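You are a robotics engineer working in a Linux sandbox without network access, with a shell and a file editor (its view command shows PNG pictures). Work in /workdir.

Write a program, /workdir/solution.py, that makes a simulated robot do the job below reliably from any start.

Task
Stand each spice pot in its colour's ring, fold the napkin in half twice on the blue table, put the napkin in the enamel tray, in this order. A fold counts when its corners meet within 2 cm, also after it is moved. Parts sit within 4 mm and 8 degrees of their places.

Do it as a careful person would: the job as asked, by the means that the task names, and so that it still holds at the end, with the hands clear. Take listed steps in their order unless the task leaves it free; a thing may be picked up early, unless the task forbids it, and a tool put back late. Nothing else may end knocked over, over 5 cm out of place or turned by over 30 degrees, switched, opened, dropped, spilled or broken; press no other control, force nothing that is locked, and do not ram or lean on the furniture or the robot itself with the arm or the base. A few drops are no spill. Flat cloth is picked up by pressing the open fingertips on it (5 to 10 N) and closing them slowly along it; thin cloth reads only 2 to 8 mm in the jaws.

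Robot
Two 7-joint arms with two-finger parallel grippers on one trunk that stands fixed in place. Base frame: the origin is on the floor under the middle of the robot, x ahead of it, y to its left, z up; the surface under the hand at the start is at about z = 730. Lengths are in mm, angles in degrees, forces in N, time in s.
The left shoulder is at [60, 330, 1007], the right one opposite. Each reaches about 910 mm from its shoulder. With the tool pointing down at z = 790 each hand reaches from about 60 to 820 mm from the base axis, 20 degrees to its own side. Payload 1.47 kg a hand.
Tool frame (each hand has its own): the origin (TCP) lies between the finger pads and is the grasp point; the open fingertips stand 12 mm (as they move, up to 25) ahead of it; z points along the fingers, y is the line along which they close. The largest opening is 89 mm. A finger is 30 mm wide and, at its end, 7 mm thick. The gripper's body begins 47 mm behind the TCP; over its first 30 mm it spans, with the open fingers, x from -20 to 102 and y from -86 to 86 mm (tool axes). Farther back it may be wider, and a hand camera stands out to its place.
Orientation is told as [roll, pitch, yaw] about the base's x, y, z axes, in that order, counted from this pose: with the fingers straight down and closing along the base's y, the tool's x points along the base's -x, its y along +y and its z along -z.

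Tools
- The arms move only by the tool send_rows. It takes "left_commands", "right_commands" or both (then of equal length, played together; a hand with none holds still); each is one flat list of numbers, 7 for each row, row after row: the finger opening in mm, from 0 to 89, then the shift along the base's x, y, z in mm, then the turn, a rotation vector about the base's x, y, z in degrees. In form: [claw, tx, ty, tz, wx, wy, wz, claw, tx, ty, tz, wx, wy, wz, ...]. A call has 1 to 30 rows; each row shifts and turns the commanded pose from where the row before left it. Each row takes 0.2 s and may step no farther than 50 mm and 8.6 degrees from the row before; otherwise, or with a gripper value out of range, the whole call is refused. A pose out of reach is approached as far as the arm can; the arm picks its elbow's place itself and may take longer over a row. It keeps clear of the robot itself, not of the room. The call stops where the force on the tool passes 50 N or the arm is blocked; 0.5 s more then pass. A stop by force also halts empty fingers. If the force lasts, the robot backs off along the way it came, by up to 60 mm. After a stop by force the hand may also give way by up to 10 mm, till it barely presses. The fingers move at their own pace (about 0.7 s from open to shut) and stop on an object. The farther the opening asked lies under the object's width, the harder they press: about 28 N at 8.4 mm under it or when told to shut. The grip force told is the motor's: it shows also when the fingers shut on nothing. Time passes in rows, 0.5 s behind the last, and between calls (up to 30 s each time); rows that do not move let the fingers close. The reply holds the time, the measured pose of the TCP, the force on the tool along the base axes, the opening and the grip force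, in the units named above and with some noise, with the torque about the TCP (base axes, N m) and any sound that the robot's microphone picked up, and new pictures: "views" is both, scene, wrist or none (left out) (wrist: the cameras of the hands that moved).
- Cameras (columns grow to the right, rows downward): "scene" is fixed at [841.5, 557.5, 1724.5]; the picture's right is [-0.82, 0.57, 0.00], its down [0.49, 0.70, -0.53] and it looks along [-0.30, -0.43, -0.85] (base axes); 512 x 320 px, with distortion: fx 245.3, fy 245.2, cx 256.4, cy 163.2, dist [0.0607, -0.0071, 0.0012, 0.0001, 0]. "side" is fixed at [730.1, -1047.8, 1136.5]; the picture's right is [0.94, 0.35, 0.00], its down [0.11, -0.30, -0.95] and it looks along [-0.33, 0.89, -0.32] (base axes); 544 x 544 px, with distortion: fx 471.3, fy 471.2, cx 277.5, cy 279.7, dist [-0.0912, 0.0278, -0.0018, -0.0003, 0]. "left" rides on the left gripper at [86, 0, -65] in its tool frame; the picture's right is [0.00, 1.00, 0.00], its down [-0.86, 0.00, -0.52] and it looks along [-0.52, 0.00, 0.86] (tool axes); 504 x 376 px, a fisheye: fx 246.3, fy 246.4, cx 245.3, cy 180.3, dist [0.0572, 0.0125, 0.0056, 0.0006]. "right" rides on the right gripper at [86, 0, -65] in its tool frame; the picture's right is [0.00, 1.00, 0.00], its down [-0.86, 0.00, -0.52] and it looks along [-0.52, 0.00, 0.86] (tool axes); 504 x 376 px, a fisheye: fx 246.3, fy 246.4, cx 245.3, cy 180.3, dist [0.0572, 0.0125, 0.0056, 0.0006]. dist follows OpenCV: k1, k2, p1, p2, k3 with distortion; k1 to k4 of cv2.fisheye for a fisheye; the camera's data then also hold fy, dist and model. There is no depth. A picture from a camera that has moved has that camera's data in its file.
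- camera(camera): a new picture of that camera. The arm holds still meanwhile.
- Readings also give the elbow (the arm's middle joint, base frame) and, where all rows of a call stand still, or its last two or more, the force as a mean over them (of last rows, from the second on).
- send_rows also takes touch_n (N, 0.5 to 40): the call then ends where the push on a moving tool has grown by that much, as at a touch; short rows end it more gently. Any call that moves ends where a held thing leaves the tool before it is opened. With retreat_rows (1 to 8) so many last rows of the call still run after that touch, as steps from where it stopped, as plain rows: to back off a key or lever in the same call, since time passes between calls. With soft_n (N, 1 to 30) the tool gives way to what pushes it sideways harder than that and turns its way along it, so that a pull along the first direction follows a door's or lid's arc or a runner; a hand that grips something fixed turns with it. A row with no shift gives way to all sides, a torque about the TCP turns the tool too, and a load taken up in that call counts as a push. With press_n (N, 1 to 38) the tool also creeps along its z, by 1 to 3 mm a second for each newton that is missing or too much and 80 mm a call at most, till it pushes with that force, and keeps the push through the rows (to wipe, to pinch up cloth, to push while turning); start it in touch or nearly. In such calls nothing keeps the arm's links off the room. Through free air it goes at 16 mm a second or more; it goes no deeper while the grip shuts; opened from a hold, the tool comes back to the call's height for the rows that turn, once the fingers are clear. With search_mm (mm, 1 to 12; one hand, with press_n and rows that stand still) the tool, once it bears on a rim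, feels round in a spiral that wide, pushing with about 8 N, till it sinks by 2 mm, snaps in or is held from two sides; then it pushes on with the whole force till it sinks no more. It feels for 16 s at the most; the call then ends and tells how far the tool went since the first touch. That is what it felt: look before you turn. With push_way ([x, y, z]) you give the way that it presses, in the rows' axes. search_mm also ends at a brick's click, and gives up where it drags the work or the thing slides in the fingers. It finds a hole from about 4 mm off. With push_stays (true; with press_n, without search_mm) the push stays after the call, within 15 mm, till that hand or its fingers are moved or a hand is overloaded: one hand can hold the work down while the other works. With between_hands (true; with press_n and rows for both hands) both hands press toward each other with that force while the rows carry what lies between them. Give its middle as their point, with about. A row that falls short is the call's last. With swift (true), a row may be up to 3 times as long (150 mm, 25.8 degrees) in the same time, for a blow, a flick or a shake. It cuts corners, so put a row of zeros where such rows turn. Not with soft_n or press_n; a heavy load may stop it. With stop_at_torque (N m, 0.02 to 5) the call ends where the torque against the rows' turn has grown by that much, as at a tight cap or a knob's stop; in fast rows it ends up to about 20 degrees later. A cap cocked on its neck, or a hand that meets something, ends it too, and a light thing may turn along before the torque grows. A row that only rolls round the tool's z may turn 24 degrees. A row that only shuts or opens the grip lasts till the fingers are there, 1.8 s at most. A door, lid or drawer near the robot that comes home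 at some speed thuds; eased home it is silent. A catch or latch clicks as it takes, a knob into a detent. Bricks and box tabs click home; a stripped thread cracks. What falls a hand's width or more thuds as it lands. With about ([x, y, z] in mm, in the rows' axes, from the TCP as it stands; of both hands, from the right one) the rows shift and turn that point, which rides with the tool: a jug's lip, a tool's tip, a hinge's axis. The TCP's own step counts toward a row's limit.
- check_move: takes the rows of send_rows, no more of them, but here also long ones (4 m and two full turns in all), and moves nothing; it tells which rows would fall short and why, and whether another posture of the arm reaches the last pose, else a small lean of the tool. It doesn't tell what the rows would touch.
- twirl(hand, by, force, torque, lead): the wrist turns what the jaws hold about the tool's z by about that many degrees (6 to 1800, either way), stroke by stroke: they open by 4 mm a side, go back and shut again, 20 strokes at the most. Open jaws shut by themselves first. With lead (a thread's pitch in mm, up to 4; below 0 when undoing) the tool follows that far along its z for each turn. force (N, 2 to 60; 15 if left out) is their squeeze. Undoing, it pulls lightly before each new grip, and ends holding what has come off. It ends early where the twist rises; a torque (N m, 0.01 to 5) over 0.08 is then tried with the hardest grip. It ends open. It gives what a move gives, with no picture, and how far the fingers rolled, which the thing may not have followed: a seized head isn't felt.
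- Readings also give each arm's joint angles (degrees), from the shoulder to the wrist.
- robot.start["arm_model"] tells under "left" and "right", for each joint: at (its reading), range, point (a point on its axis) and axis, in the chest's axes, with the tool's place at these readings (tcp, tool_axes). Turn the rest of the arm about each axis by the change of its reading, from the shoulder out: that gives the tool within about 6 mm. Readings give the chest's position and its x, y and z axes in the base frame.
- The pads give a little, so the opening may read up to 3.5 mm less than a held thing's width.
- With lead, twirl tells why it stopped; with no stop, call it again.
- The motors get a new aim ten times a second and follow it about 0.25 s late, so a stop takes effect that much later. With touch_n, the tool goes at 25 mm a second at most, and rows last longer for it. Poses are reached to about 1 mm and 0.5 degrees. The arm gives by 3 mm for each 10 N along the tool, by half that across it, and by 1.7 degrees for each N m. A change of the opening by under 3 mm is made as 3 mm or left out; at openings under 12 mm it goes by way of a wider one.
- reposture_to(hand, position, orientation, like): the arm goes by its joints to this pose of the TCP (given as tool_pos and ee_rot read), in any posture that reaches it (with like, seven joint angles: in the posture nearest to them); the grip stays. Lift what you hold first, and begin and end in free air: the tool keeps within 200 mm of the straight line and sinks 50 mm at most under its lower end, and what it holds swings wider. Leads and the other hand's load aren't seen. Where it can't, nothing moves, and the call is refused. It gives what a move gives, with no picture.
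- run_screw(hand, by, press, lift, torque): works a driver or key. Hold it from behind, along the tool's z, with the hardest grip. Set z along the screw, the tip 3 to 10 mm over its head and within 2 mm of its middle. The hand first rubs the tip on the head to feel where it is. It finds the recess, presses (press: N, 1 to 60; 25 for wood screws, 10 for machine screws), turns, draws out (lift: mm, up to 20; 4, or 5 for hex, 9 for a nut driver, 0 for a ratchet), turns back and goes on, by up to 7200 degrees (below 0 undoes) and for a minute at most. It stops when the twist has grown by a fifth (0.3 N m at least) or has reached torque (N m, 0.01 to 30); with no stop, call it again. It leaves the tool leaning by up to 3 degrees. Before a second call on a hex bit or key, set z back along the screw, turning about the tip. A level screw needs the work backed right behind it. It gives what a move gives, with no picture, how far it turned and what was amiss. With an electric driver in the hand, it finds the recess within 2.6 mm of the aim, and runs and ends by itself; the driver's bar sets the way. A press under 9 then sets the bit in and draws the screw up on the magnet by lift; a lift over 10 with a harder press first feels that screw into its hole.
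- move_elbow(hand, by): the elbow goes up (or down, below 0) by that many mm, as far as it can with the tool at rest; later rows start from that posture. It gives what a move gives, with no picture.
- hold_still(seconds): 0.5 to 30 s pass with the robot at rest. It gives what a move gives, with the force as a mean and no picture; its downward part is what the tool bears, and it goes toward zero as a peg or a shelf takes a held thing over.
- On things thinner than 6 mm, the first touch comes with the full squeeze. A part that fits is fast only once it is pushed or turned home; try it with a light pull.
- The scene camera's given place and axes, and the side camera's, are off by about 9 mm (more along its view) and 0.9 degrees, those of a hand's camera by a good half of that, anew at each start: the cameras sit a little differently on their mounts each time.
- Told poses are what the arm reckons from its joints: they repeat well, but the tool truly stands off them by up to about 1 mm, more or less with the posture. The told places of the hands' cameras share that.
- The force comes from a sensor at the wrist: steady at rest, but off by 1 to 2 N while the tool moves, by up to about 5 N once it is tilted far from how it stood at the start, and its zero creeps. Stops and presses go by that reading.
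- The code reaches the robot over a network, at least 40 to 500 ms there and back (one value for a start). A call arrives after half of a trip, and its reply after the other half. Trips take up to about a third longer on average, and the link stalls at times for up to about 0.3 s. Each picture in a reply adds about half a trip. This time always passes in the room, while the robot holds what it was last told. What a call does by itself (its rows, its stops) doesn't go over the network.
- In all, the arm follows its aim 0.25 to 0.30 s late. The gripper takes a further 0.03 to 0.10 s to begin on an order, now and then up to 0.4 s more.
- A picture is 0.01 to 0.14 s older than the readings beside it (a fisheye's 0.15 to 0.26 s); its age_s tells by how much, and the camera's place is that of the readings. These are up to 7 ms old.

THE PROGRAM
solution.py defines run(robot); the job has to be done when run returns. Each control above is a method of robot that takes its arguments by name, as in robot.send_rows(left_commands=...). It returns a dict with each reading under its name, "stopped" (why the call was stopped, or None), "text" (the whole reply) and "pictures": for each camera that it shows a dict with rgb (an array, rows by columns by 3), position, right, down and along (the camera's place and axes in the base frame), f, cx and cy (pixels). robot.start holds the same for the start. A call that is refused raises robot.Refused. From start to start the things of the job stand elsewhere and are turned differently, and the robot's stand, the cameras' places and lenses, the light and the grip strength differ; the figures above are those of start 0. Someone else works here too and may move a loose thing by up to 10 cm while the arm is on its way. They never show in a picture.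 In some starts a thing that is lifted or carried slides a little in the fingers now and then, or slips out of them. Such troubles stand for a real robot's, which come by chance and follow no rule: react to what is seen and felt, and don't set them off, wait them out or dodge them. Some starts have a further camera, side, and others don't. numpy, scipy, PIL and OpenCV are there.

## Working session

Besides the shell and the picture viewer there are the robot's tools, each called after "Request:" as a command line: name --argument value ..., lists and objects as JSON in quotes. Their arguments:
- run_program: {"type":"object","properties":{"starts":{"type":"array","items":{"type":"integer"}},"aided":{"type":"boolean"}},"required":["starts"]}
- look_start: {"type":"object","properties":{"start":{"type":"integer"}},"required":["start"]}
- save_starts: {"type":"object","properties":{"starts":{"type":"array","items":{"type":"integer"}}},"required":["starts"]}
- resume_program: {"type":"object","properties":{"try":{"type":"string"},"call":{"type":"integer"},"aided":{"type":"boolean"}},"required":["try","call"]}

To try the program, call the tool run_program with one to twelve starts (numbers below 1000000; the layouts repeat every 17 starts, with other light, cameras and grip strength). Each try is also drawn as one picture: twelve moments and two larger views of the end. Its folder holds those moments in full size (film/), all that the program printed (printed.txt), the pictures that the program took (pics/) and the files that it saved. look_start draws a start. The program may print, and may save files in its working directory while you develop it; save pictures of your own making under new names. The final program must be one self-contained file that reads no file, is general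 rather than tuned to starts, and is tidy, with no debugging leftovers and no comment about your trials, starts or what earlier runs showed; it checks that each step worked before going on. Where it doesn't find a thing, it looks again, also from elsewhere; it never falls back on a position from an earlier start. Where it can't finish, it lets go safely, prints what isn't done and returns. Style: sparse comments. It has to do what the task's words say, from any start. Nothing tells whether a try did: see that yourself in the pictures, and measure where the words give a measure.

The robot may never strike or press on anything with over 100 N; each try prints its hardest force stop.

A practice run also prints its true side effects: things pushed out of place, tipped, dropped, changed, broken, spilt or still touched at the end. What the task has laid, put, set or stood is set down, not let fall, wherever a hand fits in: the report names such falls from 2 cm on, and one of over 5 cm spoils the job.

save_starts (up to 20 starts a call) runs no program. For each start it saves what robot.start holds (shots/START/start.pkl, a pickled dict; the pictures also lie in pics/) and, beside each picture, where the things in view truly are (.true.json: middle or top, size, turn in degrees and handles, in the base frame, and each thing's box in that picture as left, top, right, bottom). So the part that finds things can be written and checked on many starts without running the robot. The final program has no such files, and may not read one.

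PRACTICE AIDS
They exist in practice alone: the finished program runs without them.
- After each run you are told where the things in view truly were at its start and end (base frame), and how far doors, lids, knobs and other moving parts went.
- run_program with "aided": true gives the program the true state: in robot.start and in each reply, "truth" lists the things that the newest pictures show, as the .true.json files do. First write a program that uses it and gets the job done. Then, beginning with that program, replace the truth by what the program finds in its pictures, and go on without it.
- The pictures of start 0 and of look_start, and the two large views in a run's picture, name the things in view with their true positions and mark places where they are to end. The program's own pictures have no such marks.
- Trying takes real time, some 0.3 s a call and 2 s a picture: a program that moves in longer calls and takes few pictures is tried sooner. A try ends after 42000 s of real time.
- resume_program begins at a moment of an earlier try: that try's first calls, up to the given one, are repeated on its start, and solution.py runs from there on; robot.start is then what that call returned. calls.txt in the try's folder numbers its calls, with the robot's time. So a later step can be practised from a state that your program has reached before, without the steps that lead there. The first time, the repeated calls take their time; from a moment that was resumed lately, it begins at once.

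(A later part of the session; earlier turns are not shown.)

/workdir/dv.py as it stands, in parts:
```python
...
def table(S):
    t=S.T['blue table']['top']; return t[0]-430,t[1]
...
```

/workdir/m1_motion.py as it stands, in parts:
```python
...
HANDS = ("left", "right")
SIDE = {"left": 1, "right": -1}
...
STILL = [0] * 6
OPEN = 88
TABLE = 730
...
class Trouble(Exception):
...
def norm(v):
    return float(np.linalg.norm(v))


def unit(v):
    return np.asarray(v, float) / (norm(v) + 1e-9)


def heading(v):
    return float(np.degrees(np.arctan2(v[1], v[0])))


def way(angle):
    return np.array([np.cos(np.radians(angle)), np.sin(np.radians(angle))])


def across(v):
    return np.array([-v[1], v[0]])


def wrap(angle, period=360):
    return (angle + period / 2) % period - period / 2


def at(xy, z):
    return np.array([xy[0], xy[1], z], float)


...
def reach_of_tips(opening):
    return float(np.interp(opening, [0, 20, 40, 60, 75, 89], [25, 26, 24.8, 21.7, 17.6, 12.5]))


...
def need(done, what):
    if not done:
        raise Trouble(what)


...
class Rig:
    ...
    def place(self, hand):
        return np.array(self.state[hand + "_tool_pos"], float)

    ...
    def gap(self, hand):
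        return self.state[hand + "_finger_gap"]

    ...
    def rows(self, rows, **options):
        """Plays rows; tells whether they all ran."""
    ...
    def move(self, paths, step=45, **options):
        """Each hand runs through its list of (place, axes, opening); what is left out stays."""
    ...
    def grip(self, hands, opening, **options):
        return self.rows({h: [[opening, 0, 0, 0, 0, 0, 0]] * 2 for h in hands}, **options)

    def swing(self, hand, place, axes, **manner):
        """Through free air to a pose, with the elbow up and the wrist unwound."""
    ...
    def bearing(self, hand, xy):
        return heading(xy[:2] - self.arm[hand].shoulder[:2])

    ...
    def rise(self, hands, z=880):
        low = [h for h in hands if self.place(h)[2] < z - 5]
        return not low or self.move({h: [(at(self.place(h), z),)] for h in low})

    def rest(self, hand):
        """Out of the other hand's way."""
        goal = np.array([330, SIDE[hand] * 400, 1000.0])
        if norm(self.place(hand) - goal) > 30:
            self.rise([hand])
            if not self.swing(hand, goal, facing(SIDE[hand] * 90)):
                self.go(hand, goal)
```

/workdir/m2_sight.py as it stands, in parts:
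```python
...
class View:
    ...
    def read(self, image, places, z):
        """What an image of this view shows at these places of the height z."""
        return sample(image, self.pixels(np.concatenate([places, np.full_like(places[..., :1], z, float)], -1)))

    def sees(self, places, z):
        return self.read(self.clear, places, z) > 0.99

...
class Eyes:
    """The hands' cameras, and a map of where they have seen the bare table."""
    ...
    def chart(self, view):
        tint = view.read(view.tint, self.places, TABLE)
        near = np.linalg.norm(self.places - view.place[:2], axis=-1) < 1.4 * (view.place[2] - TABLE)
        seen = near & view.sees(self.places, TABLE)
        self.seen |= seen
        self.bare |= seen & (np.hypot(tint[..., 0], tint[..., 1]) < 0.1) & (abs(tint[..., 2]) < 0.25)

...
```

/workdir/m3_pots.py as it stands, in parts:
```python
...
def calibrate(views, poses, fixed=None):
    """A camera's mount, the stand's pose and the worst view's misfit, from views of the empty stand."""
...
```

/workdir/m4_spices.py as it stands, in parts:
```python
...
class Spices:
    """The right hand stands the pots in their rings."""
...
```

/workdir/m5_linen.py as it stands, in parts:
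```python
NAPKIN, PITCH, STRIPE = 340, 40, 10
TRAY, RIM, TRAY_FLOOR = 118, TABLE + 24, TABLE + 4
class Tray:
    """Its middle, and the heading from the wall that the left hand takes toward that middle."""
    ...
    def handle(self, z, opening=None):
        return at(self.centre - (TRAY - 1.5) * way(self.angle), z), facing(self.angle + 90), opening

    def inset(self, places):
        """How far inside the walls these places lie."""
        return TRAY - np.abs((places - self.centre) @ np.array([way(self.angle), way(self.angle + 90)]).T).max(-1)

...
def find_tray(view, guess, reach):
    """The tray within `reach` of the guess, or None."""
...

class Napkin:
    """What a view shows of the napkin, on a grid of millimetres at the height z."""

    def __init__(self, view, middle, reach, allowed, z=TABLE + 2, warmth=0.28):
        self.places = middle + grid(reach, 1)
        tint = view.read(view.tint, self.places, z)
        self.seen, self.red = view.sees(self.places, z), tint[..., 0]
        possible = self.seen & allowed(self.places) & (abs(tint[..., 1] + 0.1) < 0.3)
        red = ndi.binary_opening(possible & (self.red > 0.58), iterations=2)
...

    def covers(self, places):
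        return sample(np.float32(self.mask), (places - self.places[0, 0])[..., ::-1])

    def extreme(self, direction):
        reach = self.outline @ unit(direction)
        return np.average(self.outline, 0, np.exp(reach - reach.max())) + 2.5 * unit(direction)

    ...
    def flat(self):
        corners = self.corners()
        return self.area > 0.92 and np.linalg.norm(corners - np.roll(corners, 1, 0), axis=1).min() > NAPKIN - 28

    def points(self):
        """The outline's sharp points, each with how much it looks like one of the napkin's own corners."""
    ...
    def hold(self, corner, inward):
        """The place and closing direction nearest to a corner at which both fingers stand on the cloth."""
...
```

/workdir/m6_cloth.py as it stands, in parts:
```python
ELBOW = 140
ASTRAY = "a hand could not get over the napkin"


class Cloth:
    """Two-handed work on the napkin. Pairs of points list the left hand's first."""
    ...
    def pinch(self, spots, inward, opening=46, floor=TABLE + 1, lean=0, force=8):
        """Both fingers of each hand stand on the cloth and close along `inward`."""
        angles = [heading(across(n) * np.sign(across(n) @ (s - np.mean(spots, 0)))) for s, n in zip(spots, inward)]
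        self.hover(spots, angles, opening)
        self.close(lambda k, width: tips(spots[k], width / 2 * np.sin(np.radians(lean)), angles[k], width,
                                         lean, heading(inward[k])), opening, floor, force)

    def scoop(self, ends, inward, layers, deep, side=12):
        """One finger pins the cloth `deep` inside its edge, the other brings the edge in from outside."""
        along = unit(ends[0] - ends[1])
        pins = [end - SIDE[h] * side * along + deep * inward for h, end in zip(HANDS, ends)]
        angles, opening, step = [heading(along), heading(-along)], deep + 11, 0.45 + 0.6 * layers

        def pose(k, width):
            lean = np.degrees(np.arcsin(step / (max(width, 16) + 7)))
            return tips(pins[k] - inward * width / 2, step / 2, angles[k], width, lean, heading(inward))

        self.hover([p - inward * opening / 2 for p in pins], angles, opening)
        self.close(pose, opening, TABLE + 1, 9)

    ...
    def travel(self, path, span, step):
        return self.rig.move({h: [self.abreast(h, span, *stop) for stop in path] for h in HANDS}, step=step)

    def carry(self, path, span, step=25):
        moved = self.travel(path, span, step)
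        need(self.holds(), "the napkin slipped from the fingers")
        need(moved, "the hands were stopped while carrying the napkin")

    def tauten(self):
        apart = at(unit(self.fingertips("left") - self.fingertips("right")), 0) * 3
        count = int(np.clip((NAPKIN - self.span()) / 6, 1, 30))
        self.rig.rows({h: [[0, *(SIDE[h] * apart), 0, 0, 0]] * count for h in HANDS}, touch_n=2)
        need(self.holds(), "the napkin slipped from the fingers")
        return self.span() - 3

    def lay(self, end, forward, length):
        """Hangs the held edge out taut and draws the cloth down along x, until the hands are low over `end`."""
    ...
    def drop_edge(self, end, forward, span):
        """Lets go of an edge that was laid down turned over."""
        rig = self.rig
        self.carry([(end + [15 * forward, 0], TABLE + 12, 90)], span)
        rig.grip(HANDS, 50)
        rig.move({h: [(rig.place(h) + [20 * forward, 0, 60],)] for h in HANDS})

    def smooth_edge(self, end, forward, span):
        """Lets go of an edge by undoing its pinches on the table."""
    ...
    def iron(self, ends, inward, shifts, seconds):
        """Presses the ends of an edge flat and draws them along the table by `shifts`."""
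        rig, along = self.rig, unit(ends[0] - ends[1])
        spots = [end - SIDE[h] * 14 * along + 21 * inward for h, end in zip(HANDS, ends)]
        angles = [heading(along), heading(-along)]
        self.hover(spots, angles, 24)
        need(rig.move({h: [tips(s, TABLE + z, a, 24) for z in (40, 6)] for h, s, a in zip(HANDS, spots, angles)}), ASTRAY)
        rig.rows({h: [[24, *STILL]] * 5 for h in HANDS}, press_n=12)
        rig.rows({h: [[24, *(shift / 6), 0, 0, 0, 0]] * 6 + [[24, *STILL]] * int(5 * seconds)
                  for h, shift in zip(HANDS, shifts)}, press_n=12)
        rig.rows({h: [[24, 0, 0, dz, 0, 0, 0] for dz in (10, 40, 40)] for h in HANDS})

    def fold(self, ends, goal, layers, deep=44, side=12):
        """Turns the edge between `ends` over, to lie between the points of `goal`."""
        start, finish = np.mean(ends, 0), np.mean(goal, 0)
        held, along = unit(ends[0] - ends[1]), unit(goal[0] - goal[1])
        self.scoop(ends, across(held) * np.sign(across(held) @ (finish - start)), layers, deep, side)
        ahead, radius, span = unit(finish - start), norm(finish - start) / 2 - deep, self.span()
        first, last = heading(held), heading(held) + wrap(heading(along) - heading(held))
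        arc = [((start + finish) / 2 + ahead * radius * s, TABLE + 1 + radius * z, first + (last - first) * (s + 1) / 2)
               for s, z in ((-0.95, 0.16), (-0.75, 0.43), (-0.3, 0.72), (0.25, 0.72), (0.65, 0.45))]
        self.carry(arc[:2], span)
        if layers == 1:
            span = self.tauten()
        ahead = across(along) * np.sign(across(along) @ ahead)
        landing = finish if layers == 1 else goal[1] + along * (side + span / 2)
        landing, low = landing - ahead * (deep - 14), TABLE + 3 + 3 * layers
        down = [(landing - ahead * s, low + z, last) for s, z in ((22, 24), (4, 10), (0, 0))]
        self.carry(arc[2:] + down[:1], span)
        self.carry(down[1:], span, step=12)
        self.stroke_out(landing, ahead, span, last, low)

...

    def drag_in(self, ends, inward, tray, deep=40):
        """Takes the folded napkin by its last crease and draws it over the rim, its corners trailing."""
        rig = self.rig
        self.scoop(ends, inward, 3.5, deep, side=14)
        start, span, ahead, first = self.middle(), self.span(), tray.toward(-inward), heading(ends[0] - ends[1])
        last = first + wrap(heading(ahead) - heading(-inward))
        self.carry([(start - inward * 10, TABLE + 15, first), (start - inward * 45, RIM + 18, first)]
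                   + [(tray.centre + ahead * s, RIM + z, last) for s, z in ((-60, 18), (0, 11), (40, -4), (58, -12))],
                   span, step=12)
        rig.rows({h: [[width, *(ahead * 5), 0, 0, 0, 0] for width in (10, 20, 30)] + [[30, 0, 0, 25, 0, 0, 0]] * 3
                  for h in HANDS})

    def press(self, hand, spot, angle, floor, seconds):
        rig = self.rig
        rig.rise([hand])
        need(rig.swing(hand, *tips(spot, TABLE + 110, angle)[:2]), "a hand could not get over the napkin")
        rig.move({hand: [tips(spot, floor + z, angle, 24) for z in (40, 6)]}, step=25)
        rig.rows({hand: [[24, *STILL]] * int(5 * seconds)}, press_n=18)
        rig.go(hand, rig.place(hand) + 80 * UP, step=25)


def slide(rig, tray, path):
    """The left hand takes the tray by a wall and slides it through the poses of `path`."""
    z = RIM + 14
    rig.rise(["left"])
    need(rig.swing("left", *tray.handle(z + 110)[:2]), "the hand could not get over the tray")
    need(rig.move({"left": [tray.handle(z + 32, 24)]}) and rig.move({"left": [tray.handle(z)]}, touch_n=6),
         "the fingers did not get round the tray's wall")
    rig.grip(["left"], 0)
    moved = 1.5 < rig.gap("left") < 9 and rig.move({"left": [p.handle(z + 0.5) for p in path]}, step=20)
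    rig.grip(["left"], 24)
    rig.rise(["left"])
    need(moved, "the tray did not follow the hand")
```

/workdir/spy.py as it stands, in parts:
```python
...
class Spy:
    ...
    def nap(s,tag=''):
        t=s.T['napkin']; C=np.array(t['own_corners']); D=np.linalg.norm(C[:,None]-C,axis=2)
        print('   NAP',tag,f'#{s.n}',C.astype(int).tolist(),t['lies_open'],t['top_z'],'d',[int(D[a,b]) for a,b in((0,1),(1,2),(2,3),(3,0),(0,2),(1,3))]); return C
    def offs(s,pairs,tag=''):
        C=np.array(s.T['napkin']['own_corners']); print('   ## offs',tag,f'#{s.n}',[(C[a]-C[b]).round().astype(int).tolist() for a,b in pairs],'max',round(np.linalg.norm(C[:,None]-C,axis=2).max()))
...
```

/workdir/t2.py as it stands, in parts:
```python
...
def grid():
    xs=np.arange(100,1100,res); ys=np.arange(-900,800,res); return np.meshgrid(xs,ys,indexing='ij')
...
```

View /workdir/start0/pics/000_side.png

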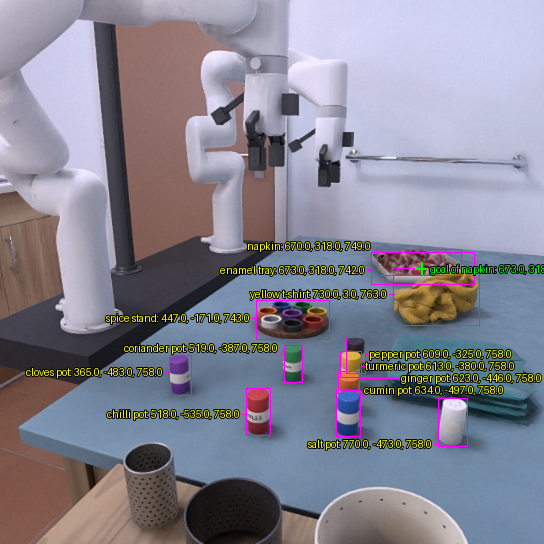

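```bash
cd /workdir; cp m6_cloth.py m6_old.bak
python3 - <<'E'
s=open('m6_cloth.py').read()
a=s.index('    def fold(self'); b=s.index('    def drag_in')
new='''    def turn_edge(self, ends, goal, layers):
        """Lifts the edge between `ends` and turns it over, till it hangs just short of `goal`; gives the hands' span."""
        start, finish, held = np.mean(ends, 0), np.mean(goal, 0), unit(ends[0] - ends[1])
        self.scoop(ends, across(held) * np.sign(across(held) @ (finish - start)), layers, DEEP)
        ahead, radius, span = unit(finish - start), norm(finish - start) / 2 - DEEP, self.span()
        first, twist = heading(held), wrap(heading(goal[0] - goal[1]) - heading(held))
        arc = [((start + finish) / 2 + ahead * radius * s, TABLE + 1 + radius * z, first + twist * (s + 1) / 2)
               for s, z in ((-0.95, 0.16), (-0.75, 0.43), (-0.3, 0.72), (0.25, 0.72), (0.65, 0.45))]
        self.carry(arc[:2], span)
        if layers == 1:
            span = self.tauten()
        self.carry(arc[2:] + [(finish - ahead * (DEEP + 18), TABLE + 36, first + twist)], span)
        return span

    def land_edge(self, goal, span, layers, flap=47, lift=3):
        """Lays the turned edge on `goal` and lets go; one finger then pins the cloth while the other strokes the edge out."""
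        rig, along = self.rig, unit(goal[0] - goal[1])
        ahead, angle = across(along) * np.sign(across(along) @ (goal[0] - self.middle())), heading(along)
        landing = (np.mean(goal, 0) if layers == 1 else goal[1] + along * (MARGIN + span / 2)) - ahead * flap
        low = TABLE + lift + 3 * layers
        self.carry([(landing - ahead * s, low + z, angle) for s, z in ((5, 20), (0, 10), (0, 0))], span, step=12)
        self.travel([(landing + ahead * width / 2, low, angle, width) for width in (12, 24)], span, 12)
        self.travel([(landing + ahead * s, low + z, angle, 24) for s, z in ((12, 36), (-22, 36), (-22, -lift))], span, 20)
        rig.rows({h: [[24, *STILL]] * 4 for h in HANDS}, press_n=8)
        widths = np.arange(24, 79, 6)
        rig.rows({h: [[b, *(ahead * (b - a) / 2), reach_of_tips(b) - reach_of_tips(a), 0, 0, 0]
                      for a, b in zip(widths, widths[1:])] + [[widths[-1], *STILL]] * 10 for h in HANDS}, press_n=8)
        rig.rows({h: [[widths[-1], 0, 0, dz, 0, 0, 0] for dz in (10, 30, 40)] for h in HANDS})

'''
s=s[:a]+new+s[b:]
s=s.replace('ELBOW = 140\n','ELBOW = 140\nDEEP, MARGIN = 44, 12\n').replace('def scoop(self, ends, inward, layers, deep, side=12)','def scoop(self, ends, inward, layers, deep, side=MARGIN)')
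s=s[:s.index('def slide(')].rstrip()+'\n'
s=s.replace('''        rig.rows({hand: [[24, *STILL]] * int(5 * seconds)}, press_n=18)''','''        rig.rows({hand: [[24, *STILL]] * 6}, press_n=5)
        rig.rows({hand: [[24, *STILL]] * int(5 * seconds)}, press_n=18)''')
s=s.replace('''[[24, *STILL]] * 5 for h in HANDS}, press_n=12)''','''[[24, *STILL]] * 5 for h in HANDS}, press_n=7)''')
open('m6_cloth.py','w').write(s)
E
cat > m7_job.py <<'E'
NEAR_LEFT, FAR_LEFT, FAR_RIGHT, NEAR_RIGHT = range(4)


class Linen:
    """Takes the napkin from the tray, spreads and folds it near the table's edge, and puts it back."""

    def __init__(self, rig, eyes, stand):
        self.rig, self.eyes, self.cloth, self.stand = rig, eyes, Cloth(rig), stand[:2]
        self.tray = self.home = None

    def look(self, spot, distance=440):
        self.rig.rest("right")
        self.rig.rise(["left"])
        if self.rig.claw["left"] != OPEN:
            self.rig.grip(["left"], OPEN)
        return self.eyes.look("left", at(spot, TABLE), distance, -self.rig.bearing("left", spot), 26)

    def survey(self):
        """Finds the table's edges and the tray, and chooses where to work."""
        eyes = self.eyes
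        for view in filter(None, (self.look(spot, 400) for spot in [(380, 50), (380, 420), (580, 300)])):
            eyes.chart(view)
        labels, _ = ndi.label(ndi.binary_opening(eyes.bare, iterations=2))
        top = eyes.places[labels == 1 + np.bincount(labels.ravel())[1:].argmax()]
        self.edge, self.left = np.sort(top[:, 0])[60] - 2, np.sort(top[:, 1])[-40] + 2
        middle = max(self.stand[1] + STAND + 35 + NAPKIN / 2, min(35, self.left - 485))
        self.centre = np.array([max(250, self.edge + 25) + NAPKIN / 2, middle])
        self.see_tray(Tray([580, 290], -90))
        print("   ## plan", self.edge, self.left, self.centre)

    def see_tray(self, guess):
        for shift in ([0, 0], [-120, 0], [100, 100], [0, -180]):
            view = self.look(guess.centre + shift, 400)
            if found := view and find_tray(view, guess, 210):
                self.tray = found
                print("   ## tray", found.centre, found.angle)
                return view
        raise Trouble("the tray was not found")

    def take_tray(self):
        """The left hand takes the tray by a wall."""
        rig = self.rig
        for _ in range(5):
            guess = self.tray
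            rig.rise(["left"])
            need(rig.swing("left", *guess.handle(RIM + 150)[:2]), "the hand could not get over the tray")
            self.tray = find_tray(self.eyes.view("left"), guess, 110)
            if self.tray is None:
                self.see_tray(guess)
            elif norm(self.tray.centre - guess.centre) < 25:
                print("   ## tray", self.tray.centre, self.tray.angle)
                if rig.move({"left": [self.tray.handle(RIM + 46, 24)]}) and rig.move({"left": [self.tray.handle(RIM + 14)]}, touch_n=6):
                    rig.grip(["left"], 0)
                    if 1.5 < rig.gap("left") < 9:
                        return
                rig.grip(["left"], 24)
                rig.rise(["left"])
                rig.grip(["left"], OPEN)
        raise Trouble("the fingers did not get round the tray's wall")

    def slide_tray(self, goal, within=12):
        """Slides the tray to `goal`, turning it well clear of the table's edges; gives a view of it there."""
        rig = self.rig
        for _ in range(4):
            self.take_tray()
            self.home, tray = self.home or self.tray, self.tray
            end = goal or self.home
            path = [end]
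            if abs(end.angle - tray.angle) > 25:
                x, y = (tray.centre + end.centre) / 2
                path.insert(0, Tray([max(x, self.edge + 180), min(y, self.left - 170)], (tray.angle + end.angle) / 2 - 10))
            rig.move({"left": [pose.handle(RIM + 14.5) for pose in path]}, step=20)
            axes = rig.axes("left")
            angle = tray.angle + wrap(heading(axes[:, 0]) - 90 - tray.angle)
            rig.grip(["left"], 24)
            view = self.see_tray(Tray(rig.place("left")[:2] + TRAY * way(angle), angle))
            if norm(self.tray.centre - end.centre) < within and abs(self.tray.angle - end.angle) < within / 2:
                return view
        raise Trouble("the tray did not follow the hand")

    def on_table(self, places):
        return ((places[..., 0] > self.edge + 6) & (places[..., 1] < self.left - 6) & (self.tray.inset(places) < -3)
                & (np.linalg.norm(places - self.stand, axis=-1) > STAND + 8))

    def see_napkin(self, spot=None, distance=440):
        """The napkin as it lies on the table, or None."""
        spot = self.centre if spot is None else spot
        for _ in range(3):
            view = self.look(spot, distance)
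            napkin = view and find_napkin(view, spot, 300, self.on_table)
            if not napkin or napkin.whole:
                break
            spot = napkin.middle
        if napkin:
            print("   ## napkin", round(napkin.area, 2), napkin.whole, napkin.corners().round().astype(int).tolist())
        return napkin

    def lift_out(self):
        """Brings the tray near, takes the napkin by its near corners and draws it out onto the table."""
        cloth = self.cloth
        view = self.slide_tray(Tray([self.edge + 140, min(max(385, self.centre[1] + 230), self.left - 125)], -180))
        tray = self.tray
        napkin = find_napkin(view, tray.centre, 150, lambda places: tray.inset(places) > -5, TRAY_FLOOR + 2, 0.5)
        need(napkin, "the napkin was not found")
        axes = np.array([way(tray.angle), way(tray.angle - 90)])
        corners = [axes @ (napkin.extreme([1, SIDE[h]] @ axes) - tray.centre) for h in HANDS]
        print("   ## in tray", np.array(corners).round().tolist())
        spots = [tray.centre + [min(u - 10, 77), SIDE[h] * np.clip(SIDE[h] * v - 14, 66, 92)] @ axes for h, (u, v) in zip(HANDS, corners)]
        cloth.pinch(spots, [-axes[0]] * 2, 42, TRAY_FLOOR + 1, lean=3, force=9)
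        middle, span = cloth.middle(), cloth.span()
        cloth.carry([(middle, TABLE + 85, 90)], span, 45)
        cloth.carry([(middle + [20, -40], TABLE + 250, 90), (middle + [30, -140], TABLE + 330, 90)], span + 50, 45)
        end = np.array([self.centre[0] + 145, max(min(self.centre[1], tray.centre[1] - TRAY - 175), self.stand[1] + STAND + 200)])
        cloth.drop_edge(end, 1, cloth.lay(end, 1, 300))

    def best_edge(self, napkin, side):
        """The two corners to lift next, the left first: the napkin's own if they show, and rather those on this `side` along x."""
        choices = []
        for (score, left), (other, right) in permutations(napkin.points(), 2):
            skew, inward = abs(wrap(heading(left - right) - 90)), across(unit(right - left))
            inward *= np.sign(inward @ (napkin.middle - left))
            if skew < 60 and 150 < norm(left - right) < NAPKIN + 12:
                beyond = max(((left - napkin.outline) @ inward).max() - 25, 0)
                choices.append((score + other + 0.5 * (inward[0] * side < 0) - skew / 90 - beyond / 100, left, right, inward))
        need(choices, "no edge of the napkin could be taken")
        return max(choices, key=lambda choice: choice[0])[1:]

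    def lay_again(self, napkin, side):
        """Lifts the napkin by one edge and lays it out; gives the side on which that edge then lies."""
        cloth = self.cloth
        *corners, inward = self.best_edge(napkin, side)
        spots, closings = zip(*(napkin.hold(corner, inward) for corner in corners))
        print("   ## edge", np.array(corners).round().tolist(), np.array(spots).round().tolist(), [round(heading(c)) for c in closings])
        cloth.pinch(spots, closings)
        side, angle, middle, span = -np.sign(inward[0]), heading(spots[0] - spots[1]), cloth.middle(), cloth.span() - 10
        end = self.centre + [130 if side > 0 else -117, 0]
        cloth.carry([(middle, TABLE + 50, angle), ((middle + end - [side * 309, 0]) / 2, TABLE + 200, (angle + 90) / 2)], span, 45)
        cloth.smooth_edge(end, side, cloth.lay(end, side, 294))
        return side

    def spread(self):
        """Leaves the napkin flat and square to the table, and the tray out of its way."""
        side = -1
        for _ in range(9):
            napkin, clear = self.see_napkin(), self.centre[1] + NAPKIN / 2 + TRAY + 30
            if not napkin:
                self.lift_out()
                side = -1
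            elif self.tray.centre[1] < clear - 8:
                self.slide_tray(Tray([self.edge + 140, clear + 5], -180))
            elif napkin.flat() and np.abs(np.abs(napkin.corners() - self.centre) - NAPKIN / 2).max() < 45:
                return napkin
            else:
                side = -self.lay_again(napkin, side)
        raise Trouble("the napkin could not be spread out")

    def fold_once(self, napkin):
        cloth, corners = self.cloth, napkin.corners()
        along = unit(corners[NEAR_LEFT] - corners[NEAR_RIGHT])
        shears = [(corners[NEAR_LEFT] - corners[FAR_LEFT]) @ along + 2, (corners[NEAR_RIGHT] - corners[FAR_RIGHT]) @ along - 2]
        cloth.iron(corners[[FAR_LEFT, FAR_RIGHT]], across(along), np.outer(shears, along), 2)
        napkin = self.see_napkin()
        need(napkin and napkin.flat(), "the napkin does not lie flat")
        corners = napkin.corners()
        goal = corners[[NEAR_LEFT, NEAR_RIGHT]]
        span = cloth.turn_edge(corners[[FAR_LEFT, FAR_RIGHT]], goal, 1)
        for h in HANDS: self.eyes.view(h)
        cloth.land_edge(goal, span, 1)
        return self.see_napkin(self.centre - [85, 0], 400)

    def fold_again(self, napkin):
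        cloth, corners = self.cloth, napkin.corners()
        out = across(unit(corners[NEAR_RIGHT] - corners[NEAR_LEFT]))
        cloth.iron(corners[[FAR_LEFT, NEAR_LEFT]], -across(out), np.zeros((2, 2)), 2)
        corners = self.see_napkin(self.centre - [85, 0], 400).corners()
        out = across(unit(corners[NEAR_RIGHT] - corners[NEAR_LEFT]))
        start, finish = corners[NEAR_LEFT] + 2 * out - 2 * across(out), corners[NEAR_RIGHT] + 2 * out
        goal = np.array([finish + 166 * out, finish])
        span = cloth.turn_edge([start + 166 * out, start], goal, 2)
        self.eyes.view("right")
        cloth.land_edge(goal, span, 2, 37)
        return self.see_napkin(self.centre - [85, 85], 330)

    def put_in(self, napkin):
        cloth, corners = self.cloth, napkin.corners()
        out = unit(corners[FAR_LEFT] - corners[NEAR_LEFT])
        self.slide_tray(Tray(corners[[FAR_LEFT, NEAR_LEFT]].mean(0) + across(out) * (TRAY + 28), heading(out) - 180), within=8)
        corners = self.see_napkin(napkin.middle, 330).corners()
        out = unit(corners[FAR_LEFT] - corners[NEAR_LEFT])
        cloth.drag_in(corners[[FAR_LEFT, NEAR_LEFT]] - 2 * across(out), -across(out), self.tray)
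        view = self.see_tray(self.tray)
        tray = self.tray
        napkin = find_napkin(view, tray.centre, 200, lambda places: places[..., 0] > self.edge, TRAY_FLOOR + 4, 0.5)
        cloth.press("left", napkin.corners()[NEAR_RIGHT] + 18 * out + 25 * across(out), heading(out), TRAY_FLOOR + 2, 5)

    def fold_and_put_away(self):
        self.survey()
        self.put_in(self.fold_again(self.fold_once(self.spread())))
        self.slide_tray(None)
E
python3 - <<'E'
s=open('/workdir/m5_linen.py').read()
old=s[s.index('class Napkin:'):s.index('    def covers')]
new='''def find_napkin(view, middle, reach, allowed, z=TABLE + 2, warmth=0.28):
    """The napkin at the `allowed` places round `middle`, as if it lay at the height z; or None."""
    places = middle + grid(reach, 1)
    tint, seen = view.read(view.tint, places, z), view.sees(places, z)
    possible = seen & allowed(places) & (abs(tint[..., 1] + 0.1) < 0.3)
    red = ndi.binary_opening(possible & (tint[..., 0] > 0.58), iterations=2)
    cloth = possible & (tint[..., 0] - tint[..., 1] > warmth) & (ndi.distance_transform_edt(~red) < 19)
    labels, _ = ndi.label(ndi.binary_opening(cloth, iterations=2))
    counts = np.bincount(labels[red], minlength=2)[1:]
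    return Napkin(places, tint[..., 0], ndi.binary_fill_holes(labels == 1 + counts.argmax()), seen) if counts.max() > 2000 else None


class Napkin:
    """What a view shows of the napkin, on a grid of millimetres."""

    def __init__(self, places, red, mask, seen):
        self.places, self.red, self.mask = places, red, mask
        self.area, self.middle = mask.sum() / NAPKIN ** 2, places[mask].mean(0)
        self.whole = ndi.binary_erosion(seen, iterations=3)[mask].all()
        line = max(cv2.findContours(np.uint8(mask), cv2.RETR_EXTERNAL, cv2.CHAIN_APPROX_NONE)[0], key=len)[:, 0]
        self.outline = places[line[:, 1], line[:, 0]]

'''
open('/workdir/m5_linen.py','w').write(s.replace(old,new))
s=open('/workdir/m1_motion.py').read()
open('/workdir/m1_motion.py','w').write('from itertools import permutations\n\n'+s)
E
cat > cloth_driver.py <<'E'
import sys,os,traceback; sys.path.insert(0,'/workdir')
from spy import *
def watch(S,L):
    see=L.see_napkin; st=L.see_tray
    def sn(*a,**k):
        r=see(*a,**k); C=S.nap()
        if r: print('   ## err',(r.corners()-C[[np.linalg.norm(C[:,:2]-q,axis=1).argmin() for q in r.corners()],:2]).round().astype(int).tolist())
        return r
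    def s2(*a,**k):
        r=st(*a,**k); t=S.T['linen tray']; print('   ## trayerr',L.tray.centre-t['top'][:2],round(wrap(L.tray.angle-t['yaw']),1)); return r
    L.see_napkin=sn; L.see_tray=s2
    P=[(0,3),(1,3),(2,3)]
    def after(name,pairs):
        f=getattr(L,name)
        def g(*a,**k):
            r=f(*a,**k)
            if name=='put_in': L.look(L.tray.centre,300)
            S.offs(pairs,name); return r
        setattr(L,name,g)
    after('fold_once',[(1,0),(2,3)]); after('fold_again',P); after('put_in',P)
def run(robot):
    S=Spy(robot); g=Rig(S); e=Eyes(g); sp=Spices(g,e)
    try:
        sp.calibrate()
        L=Linen(g,e,sp.stand); watch(S,L); t=S.T['blue table']['top']; print('   ## true edges',t[0]-430,t[1]+640)
        L.fold_and_put_away(); S.offs([(0,3),(1,3),(2,3)],'home')
    except Exception: print('   ## Error',traceback.format_exc())
E
cp cloth_driver.py solution.py; python3 -c "import spy; print('ok')"
```

```text
ok
```

Request:
run_program --starts '[4,9,2,15]' --aided true

```text
start 4: the program ran to its end; ended at 519 s after 245 calls; force stops 0; side effects: none; picture: runs/085_start4/film.png
truly, at the start (base frame, mm): spice stand middle [520.0, -180.0, 743.0], turned -102.0 degrees; salt pot middle [390.0, -400.0, 758.0], turned -60.0 degrees; pepper pot middle [666.0, -608.0, 758.0], turned 136.0 degrees; chilli pot middle [706.0, -662.0, 758.0], turned -178.0 degrees; turmeric pot middle [277.0, -411.0, 758.0], turned 178.0 degrees; coriander pot middle [477.0, -438.0, 758.0], turned -130.0 degrees; cumin pot middle [597.0, -519.0, 758.0], turned 158.0 degrees; ginger pot middle [571.0, -632.0, 758.0], turned -41.0 degrees; cloves pot middle [288.0, -592.0, 758.0], turned 51.0 degrees; napkin middle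 [491.0, 373.0, 749.0], its own corners [[404.0, 459.0, 735.0], [394.0, 251.0, 735.0], [563.0, 262.0, 735.0], [578.0, 482.0, 735.0]], 39% lying open; blue table top [640.0, -55.0, 730.0], turned -90.0 degrees; linen tray top [493.0, 372.0, 734.0], turned -86.0 degrees; yellow t-shirt middle [730.0, -47.0, 763.0], its own corners (two of the hem, then the upper outer ends) [[677.0, -126.0, 732.0], [657.0, 49.0, 735.0], [725.0, 20.0, 731.0], [733.0, -69.0, 731.0]], the middle of its top edge [747.0, 17.0, 732.0], 18% lying open; folded teal t-shirt middle [778.0, -362.0, 761.0], turned -89.0 degrees; folded teal t-shirt middle [789.0, -369.0, 740.0], turned -91.0 degrees; enamel tray middle [493.0, 372.0, 742.0], turned -86.0 degrees
truly, at the end (base frame, mm): spice stand middle [520.0, -180.0, 743.0], turned -102.0 degrees; salt pot middle [390.0, -400.0, 758.0], turned -60.0 degrees; pepper pot middle [666.0, -608.0, 758.0], turned 136.0 degrees; chilli pot middle [706.0, -662.0, 758.0], turned -178.0 degrees; turmeric pot middle [277.0, -411.0, 758.0], turned 178.0 degrees; coriander pot middle [477.0, -438.0, 758.0], turned -130.0 degrees; cumin pot middle [597.0, -519.0, 758.0], turned 158.0 degrees; ginger pot middle [571.0, -632.0, 758.0], turned -41.0 degrees; cloves pot middle [288.0, -592.0, 758.0], turned 51.0 degrees; napkin middle [496.0, 379.0, 737.0], its own corners [[555.0, 302.0, 738.0], [590.0, 312.0, 742.0], [578.0, 300.0, 735.0], [576.0, 302.0, 735.0]], 27% lying open; blue table top [640.0, -55.0, 730.0], turned -90.0 degrees; linen tray top [496.0, 371.0, 734.0], turned -86.0 degrees; enamel tray middle [496.0, 371.0, 742.0], turned -86.0 degrees
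truly, parts that move: door lever turns from 0 (shut) to 40 (open) degrees: -0 at the start, -0 to -0 on the way, -0 at the end

start 9: the program ran to its end; ended at 373 s after 197 calls; force stops 0; side effects: none; picture: runs/085_start9/film.png
truly, at the start (base frame, mm): spice stand middle [365.0, -83.0, 743.0], turned -75.0 degrees; salt pot middle [629.0, -449.0, 758.0], turned 20.0 degrees; pepper pot middle [495.0, -322.0, 758.0], turned -151.0 degrees; chilli pot middle [564.0, -317.0, 758.0], turned -179.0 degrees; turmeric pot middle [564.0, -450.0, 758.0], turned -147.0 degrees; coriander pot middle [709.0, -468.0, 758.0], turned 117.0 degrees; cumin pot middle [386.0, -358.0, 758.0], turned 105.0 degrees; ginger pot middle [588.0, -542.0, 758.0], turned -155.0 degrees; cloves pot middle [785.0, -541.0, 758.0], turned -26.0 degrees; napkin middle [664.0, 390.0, 749.0], its own corners [[614.0, 502.0, 735.0], [529.0, 312.0, 735.0], [691.0, 260.0, 735.0], [785.0, 460.0, 735.0]], 39% lying open; blue table top [640.0, 45.0, 730.0], turned -90.0 degrees; linen tray top [666.0, 388.0, 734.0], turned -107.0 degrees; enamel tray middle [666.0, 388.0, 742.0], turned -107.0 degrees; yellow t-shirt middle [730.0, 53.0, 763.0], its own corners (two of the hem, then the upper outer ends) [[677.0, -26.0, 732.0], [657.0, 149.0, 735.0], [725.0, 120.0, 731.0], [733.0, 31.0, 731.0]], the middle of its top edge [747.0, 117.0, 732.0], 18% lying open; folded teal t-shirt middle [778.0, -262.0, 761.0], turned -89.0 degrees; folded teal t-shirt middle [789.0, -269.0, 740.0], turned -91.0 degrees
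truly, at the end (base frame, mm): spice stand middle [365.0, -83.0, 743.0], turned -75.0 degrees; salt pot middle [629.0, -449.0, 758.0], turned 20.0 degrees; pepper pot middle [495.0, -322.0, 758.0], turned -151.0 degrees; chilli pot middle [564.0, -317.0, 758.0], turned -179.0 degrees; turmeric pot middle [564.0, -450.0, 758.0], turned -147.0 degrees; coriander pot middle [709.0, -468.0, 758.0], turned 117.0 degrees; cumin pot middle [386.0, -358.0, 758.0], turned 105.0 degrees; ginger pot middle [588.0, -542.0, 758.0], turned -155.0 degrees; cloves pot middle [785.0, -541.0, 758.0], turned -26.0 degrees; napkin middle [326.0, 201.0, 732.0], its own corners [[242.0, 376.0, 731.0], [251.0, 367.0, 732.0], [239.0, 41.0, 731.0], [247.0, 39.0, 732.0]], 52% lying open; blue table top [640.0, 45.0, 730.0], turned -90.0 degrees; linen tray top [338.0, 520.0, 734.0], turned -180.0 degrees; enamel tray middle [338.0, 520.0, 742.0], turned -180.0 degrees

start 2: the program ran to its end; ended at 92 s after 54 calls; force stops 1, the hardest at 61 N; side effects: none; picture: runs/085_start2/film.png
truly, at the start (base frame, mm): spice stand middle [514.0, -298.0, 743.0], turned 176.0 degrees; salt pot middle [367.0, -503.0, 758.0], turned -76.0 degrees; pepper pot middle [532.0, -655.0, 758.0], turned 164.0 degrees; chilli pot middle [541.0, -731.0, 758.0], turned -15.0 degrees; turmeric pot middle [614.0, -700.0, 758.0], turned -127.0 degrees; coriander pot middle [454.0, -649.0, 758.0], turned 37.0 degrees; cumin pot middle [535.0, -518.0, 758.0], turned -99.0 degrees; ginger pot middle [603.0, -558.0, 758.0], turned 146.0 degrees; cloves pot middle [541.0, -454.0, 758.0], turned 142.0 degrees; napkin middle [522.0, 131.0, 749.0], its own corners [[462.0, 237.0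, 735.0], [395.0, 40.0, 735.0], [561.0, 4.0, 735.0], [635.0, 212.0, 735.0]], 39% lying open; blue table top [640.0, -155.0, 730.0], turned -90.0 degrees; linen tray top [524.0, 129.0, 734.0], turned -102.0 degrees; enamel tray middle [524.0, 129.0, 742.0], turned -102.0 degrees; yellow t-shirt middle [730.0, -147.0, 763.0], its own corners (two of the hem, then the upper outer ends) [[677.0, -226.0, 732.0], [657.0, -51.0, 735.0], [725.0, -80.0, 731.0], [733.0, -169.0, 731.0]], the middle of its top edge [747.0, -83.0, 732.0], 18% lying open; folded teal t-shirt middle [778.0, -462.0, 761.0], turned -89.0 degrees; folded teal t-shirt middle [789.0, -469.0, 740.0], turned -91.0 degrees
truly, at the end (base frame, mm): spice stand middle [514.0, -298.0, 743.0], turned 176.0 degrees; salt pot middle [367.0, -503.0, 758.0], turned -76.0 degrees; pepper pot middle [532.0, -655.0, 758.0], turned 164.0 degrees; chilli pot middle [541.0, -731.0, 758.0], turned -15.0 degrees; turmeric pot middle [614.0, -700.0, 758.0], turned -127.0 degrees; coriander pot middle [454.0, -649.0, 758.0], turned 37.0 degrees; cumin pot middle [535.0, -518.0, 758.0], turned -99.0 degrees; ginger pot middle [603.0, -558.0, 758.0], turned 146.0 degrees; cloves pot middle [541.0, -454.0, 758.0], turned 142.0 degrees; napkin middle [345.0, 369.0, 749.0], its own corners [[457.0, 465.0, 735.0], [228.0, 484.0, 735.0], [228.0, 284.0, 735.0], [441.0, 260.0, 735.0]], 44% lying open; blue table top [640.0, -155.0, 730.0], turned -90.0 degrees; linen tray top [343.0, 371.0, 734.0], turned -180.0 degrees; enamel tray middle [343.0, 371.0, 742.0], turned -180.0 degrees

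start 15: the program ran to its end; ended at 439 s after 227 calls; force stops 0; side effects: none; picture: runs/085_start15/film.png
truly, at the start (base frame, mm): spice stand middle [650.0, -391.0, 743.0], turned -77.0 degrees; salt pot middle [413.0, -524.0, 758.0], turned 95.0 degrees; pepper pot middle [519.0, -329.0, 758.0], turned -123.0 degrees; chilli pot middle [714.0, -636.0, 758.0], turned 126.0 degrees; turmeric pot middle [543.0, -541.0, 758.0], turned 133.0 degrees; coriander pot middle [630.0, -660.0, 758.0], turned -19.0 degrees; cumin pot middle [616.0, -544.0, 758.0], turned 2.0 degrees; ginger pot middle [800.0, -594.0, 758.0], turned -154.0 degrees; cloves pot middle [716.0, -559.0, 758.0], turned 58.0 degrees; napkin middle [636.0, 306.0, 749.0], its own corners [[569.0, 408.0, 735.0], [516.0, 207.0, 735.0], [684.0, 183.0, 735.0], [744.0, 395.0, 735.0]], 39% lying open; blue table top [740.0, -55.0, 730.0], turned -90.0 degrees; linen tray top [638.0, 304.0, 734.0], turned -98.0 degrees; enamel tray middle [638.0, 304.0, 742.0], turned -98.0 degrees; yellow t-shirt middle [830.0, -47.0, 763.0], its own corners (two of the hem, then the upper outer ends) [[777.0, -126.0, 732.0], [757.0, 49.0, 735.0], [825.0, 20.0, 731.0], [833.0, -69.0, 731.0]], the middle of its top edge [847.0, 17.0, 732.0], 18% lying open
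truly, at the end (base frame, mm): spice stand middle [650.0, -391.0, 743.0], turned -77.0 degrees; salt pot middle [413.0, -524.0, 758.0], turned 95.0 degrees; pepper pot middle [519.0, -329.0, 758.0], turned -123.0 degrees; chilli pot middle [714.0, -636.0, 758.0], turned 126.0 degrees; turmeric pot middle [543.0, -541.0, 758.0], turned 133.0 degrees; coriander pot middle [630.0, -660.0, 758.0], turned -19.0 degrees; cumin pot middle [616.0, -544.0, 758.0], turned 2.0 degrees; ginger pot middle [800.0, -594.0, 758.0], turned -154.0 degrees; cloves pot middle [716.0, -559.0, 758.0], turned 58.0 degrees; napkin middle [647.0, 318.0, 737.0], its own corners [[708.0, 223.0, 736.0], [732.0, 246.0, 741.0], [724.0, 237.0, 736.0], [723.0, 233.0, 735.0]], 28% lying open; blue table top [740.0, -55.0, 730.0], turned -90.0 degrees; linen tray top [641.0, 304.0, 734.0], turned -97.0 degrees; enamel tray middle [641.0, 304.0, 742.0], turned -97.0 degrees; yellow t-shirt middle [830.0, -47.0, 763.0], its own corners (two of the hem, then the upper outer ends) [[777.0, -126.0, 732.0], [757.0, 49.0, 735.0], [825.0, 20.0, 731.0], [833.0, -69.0, 731.0]], the middle of its top edge [847.0, 17.0, 732.0], 18% lying open
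truly, parts that move: door lever turns from 0 (shut) to 40 (open) degrees: -0 at the start, -0 to -0 on the way, -0 at the end
```

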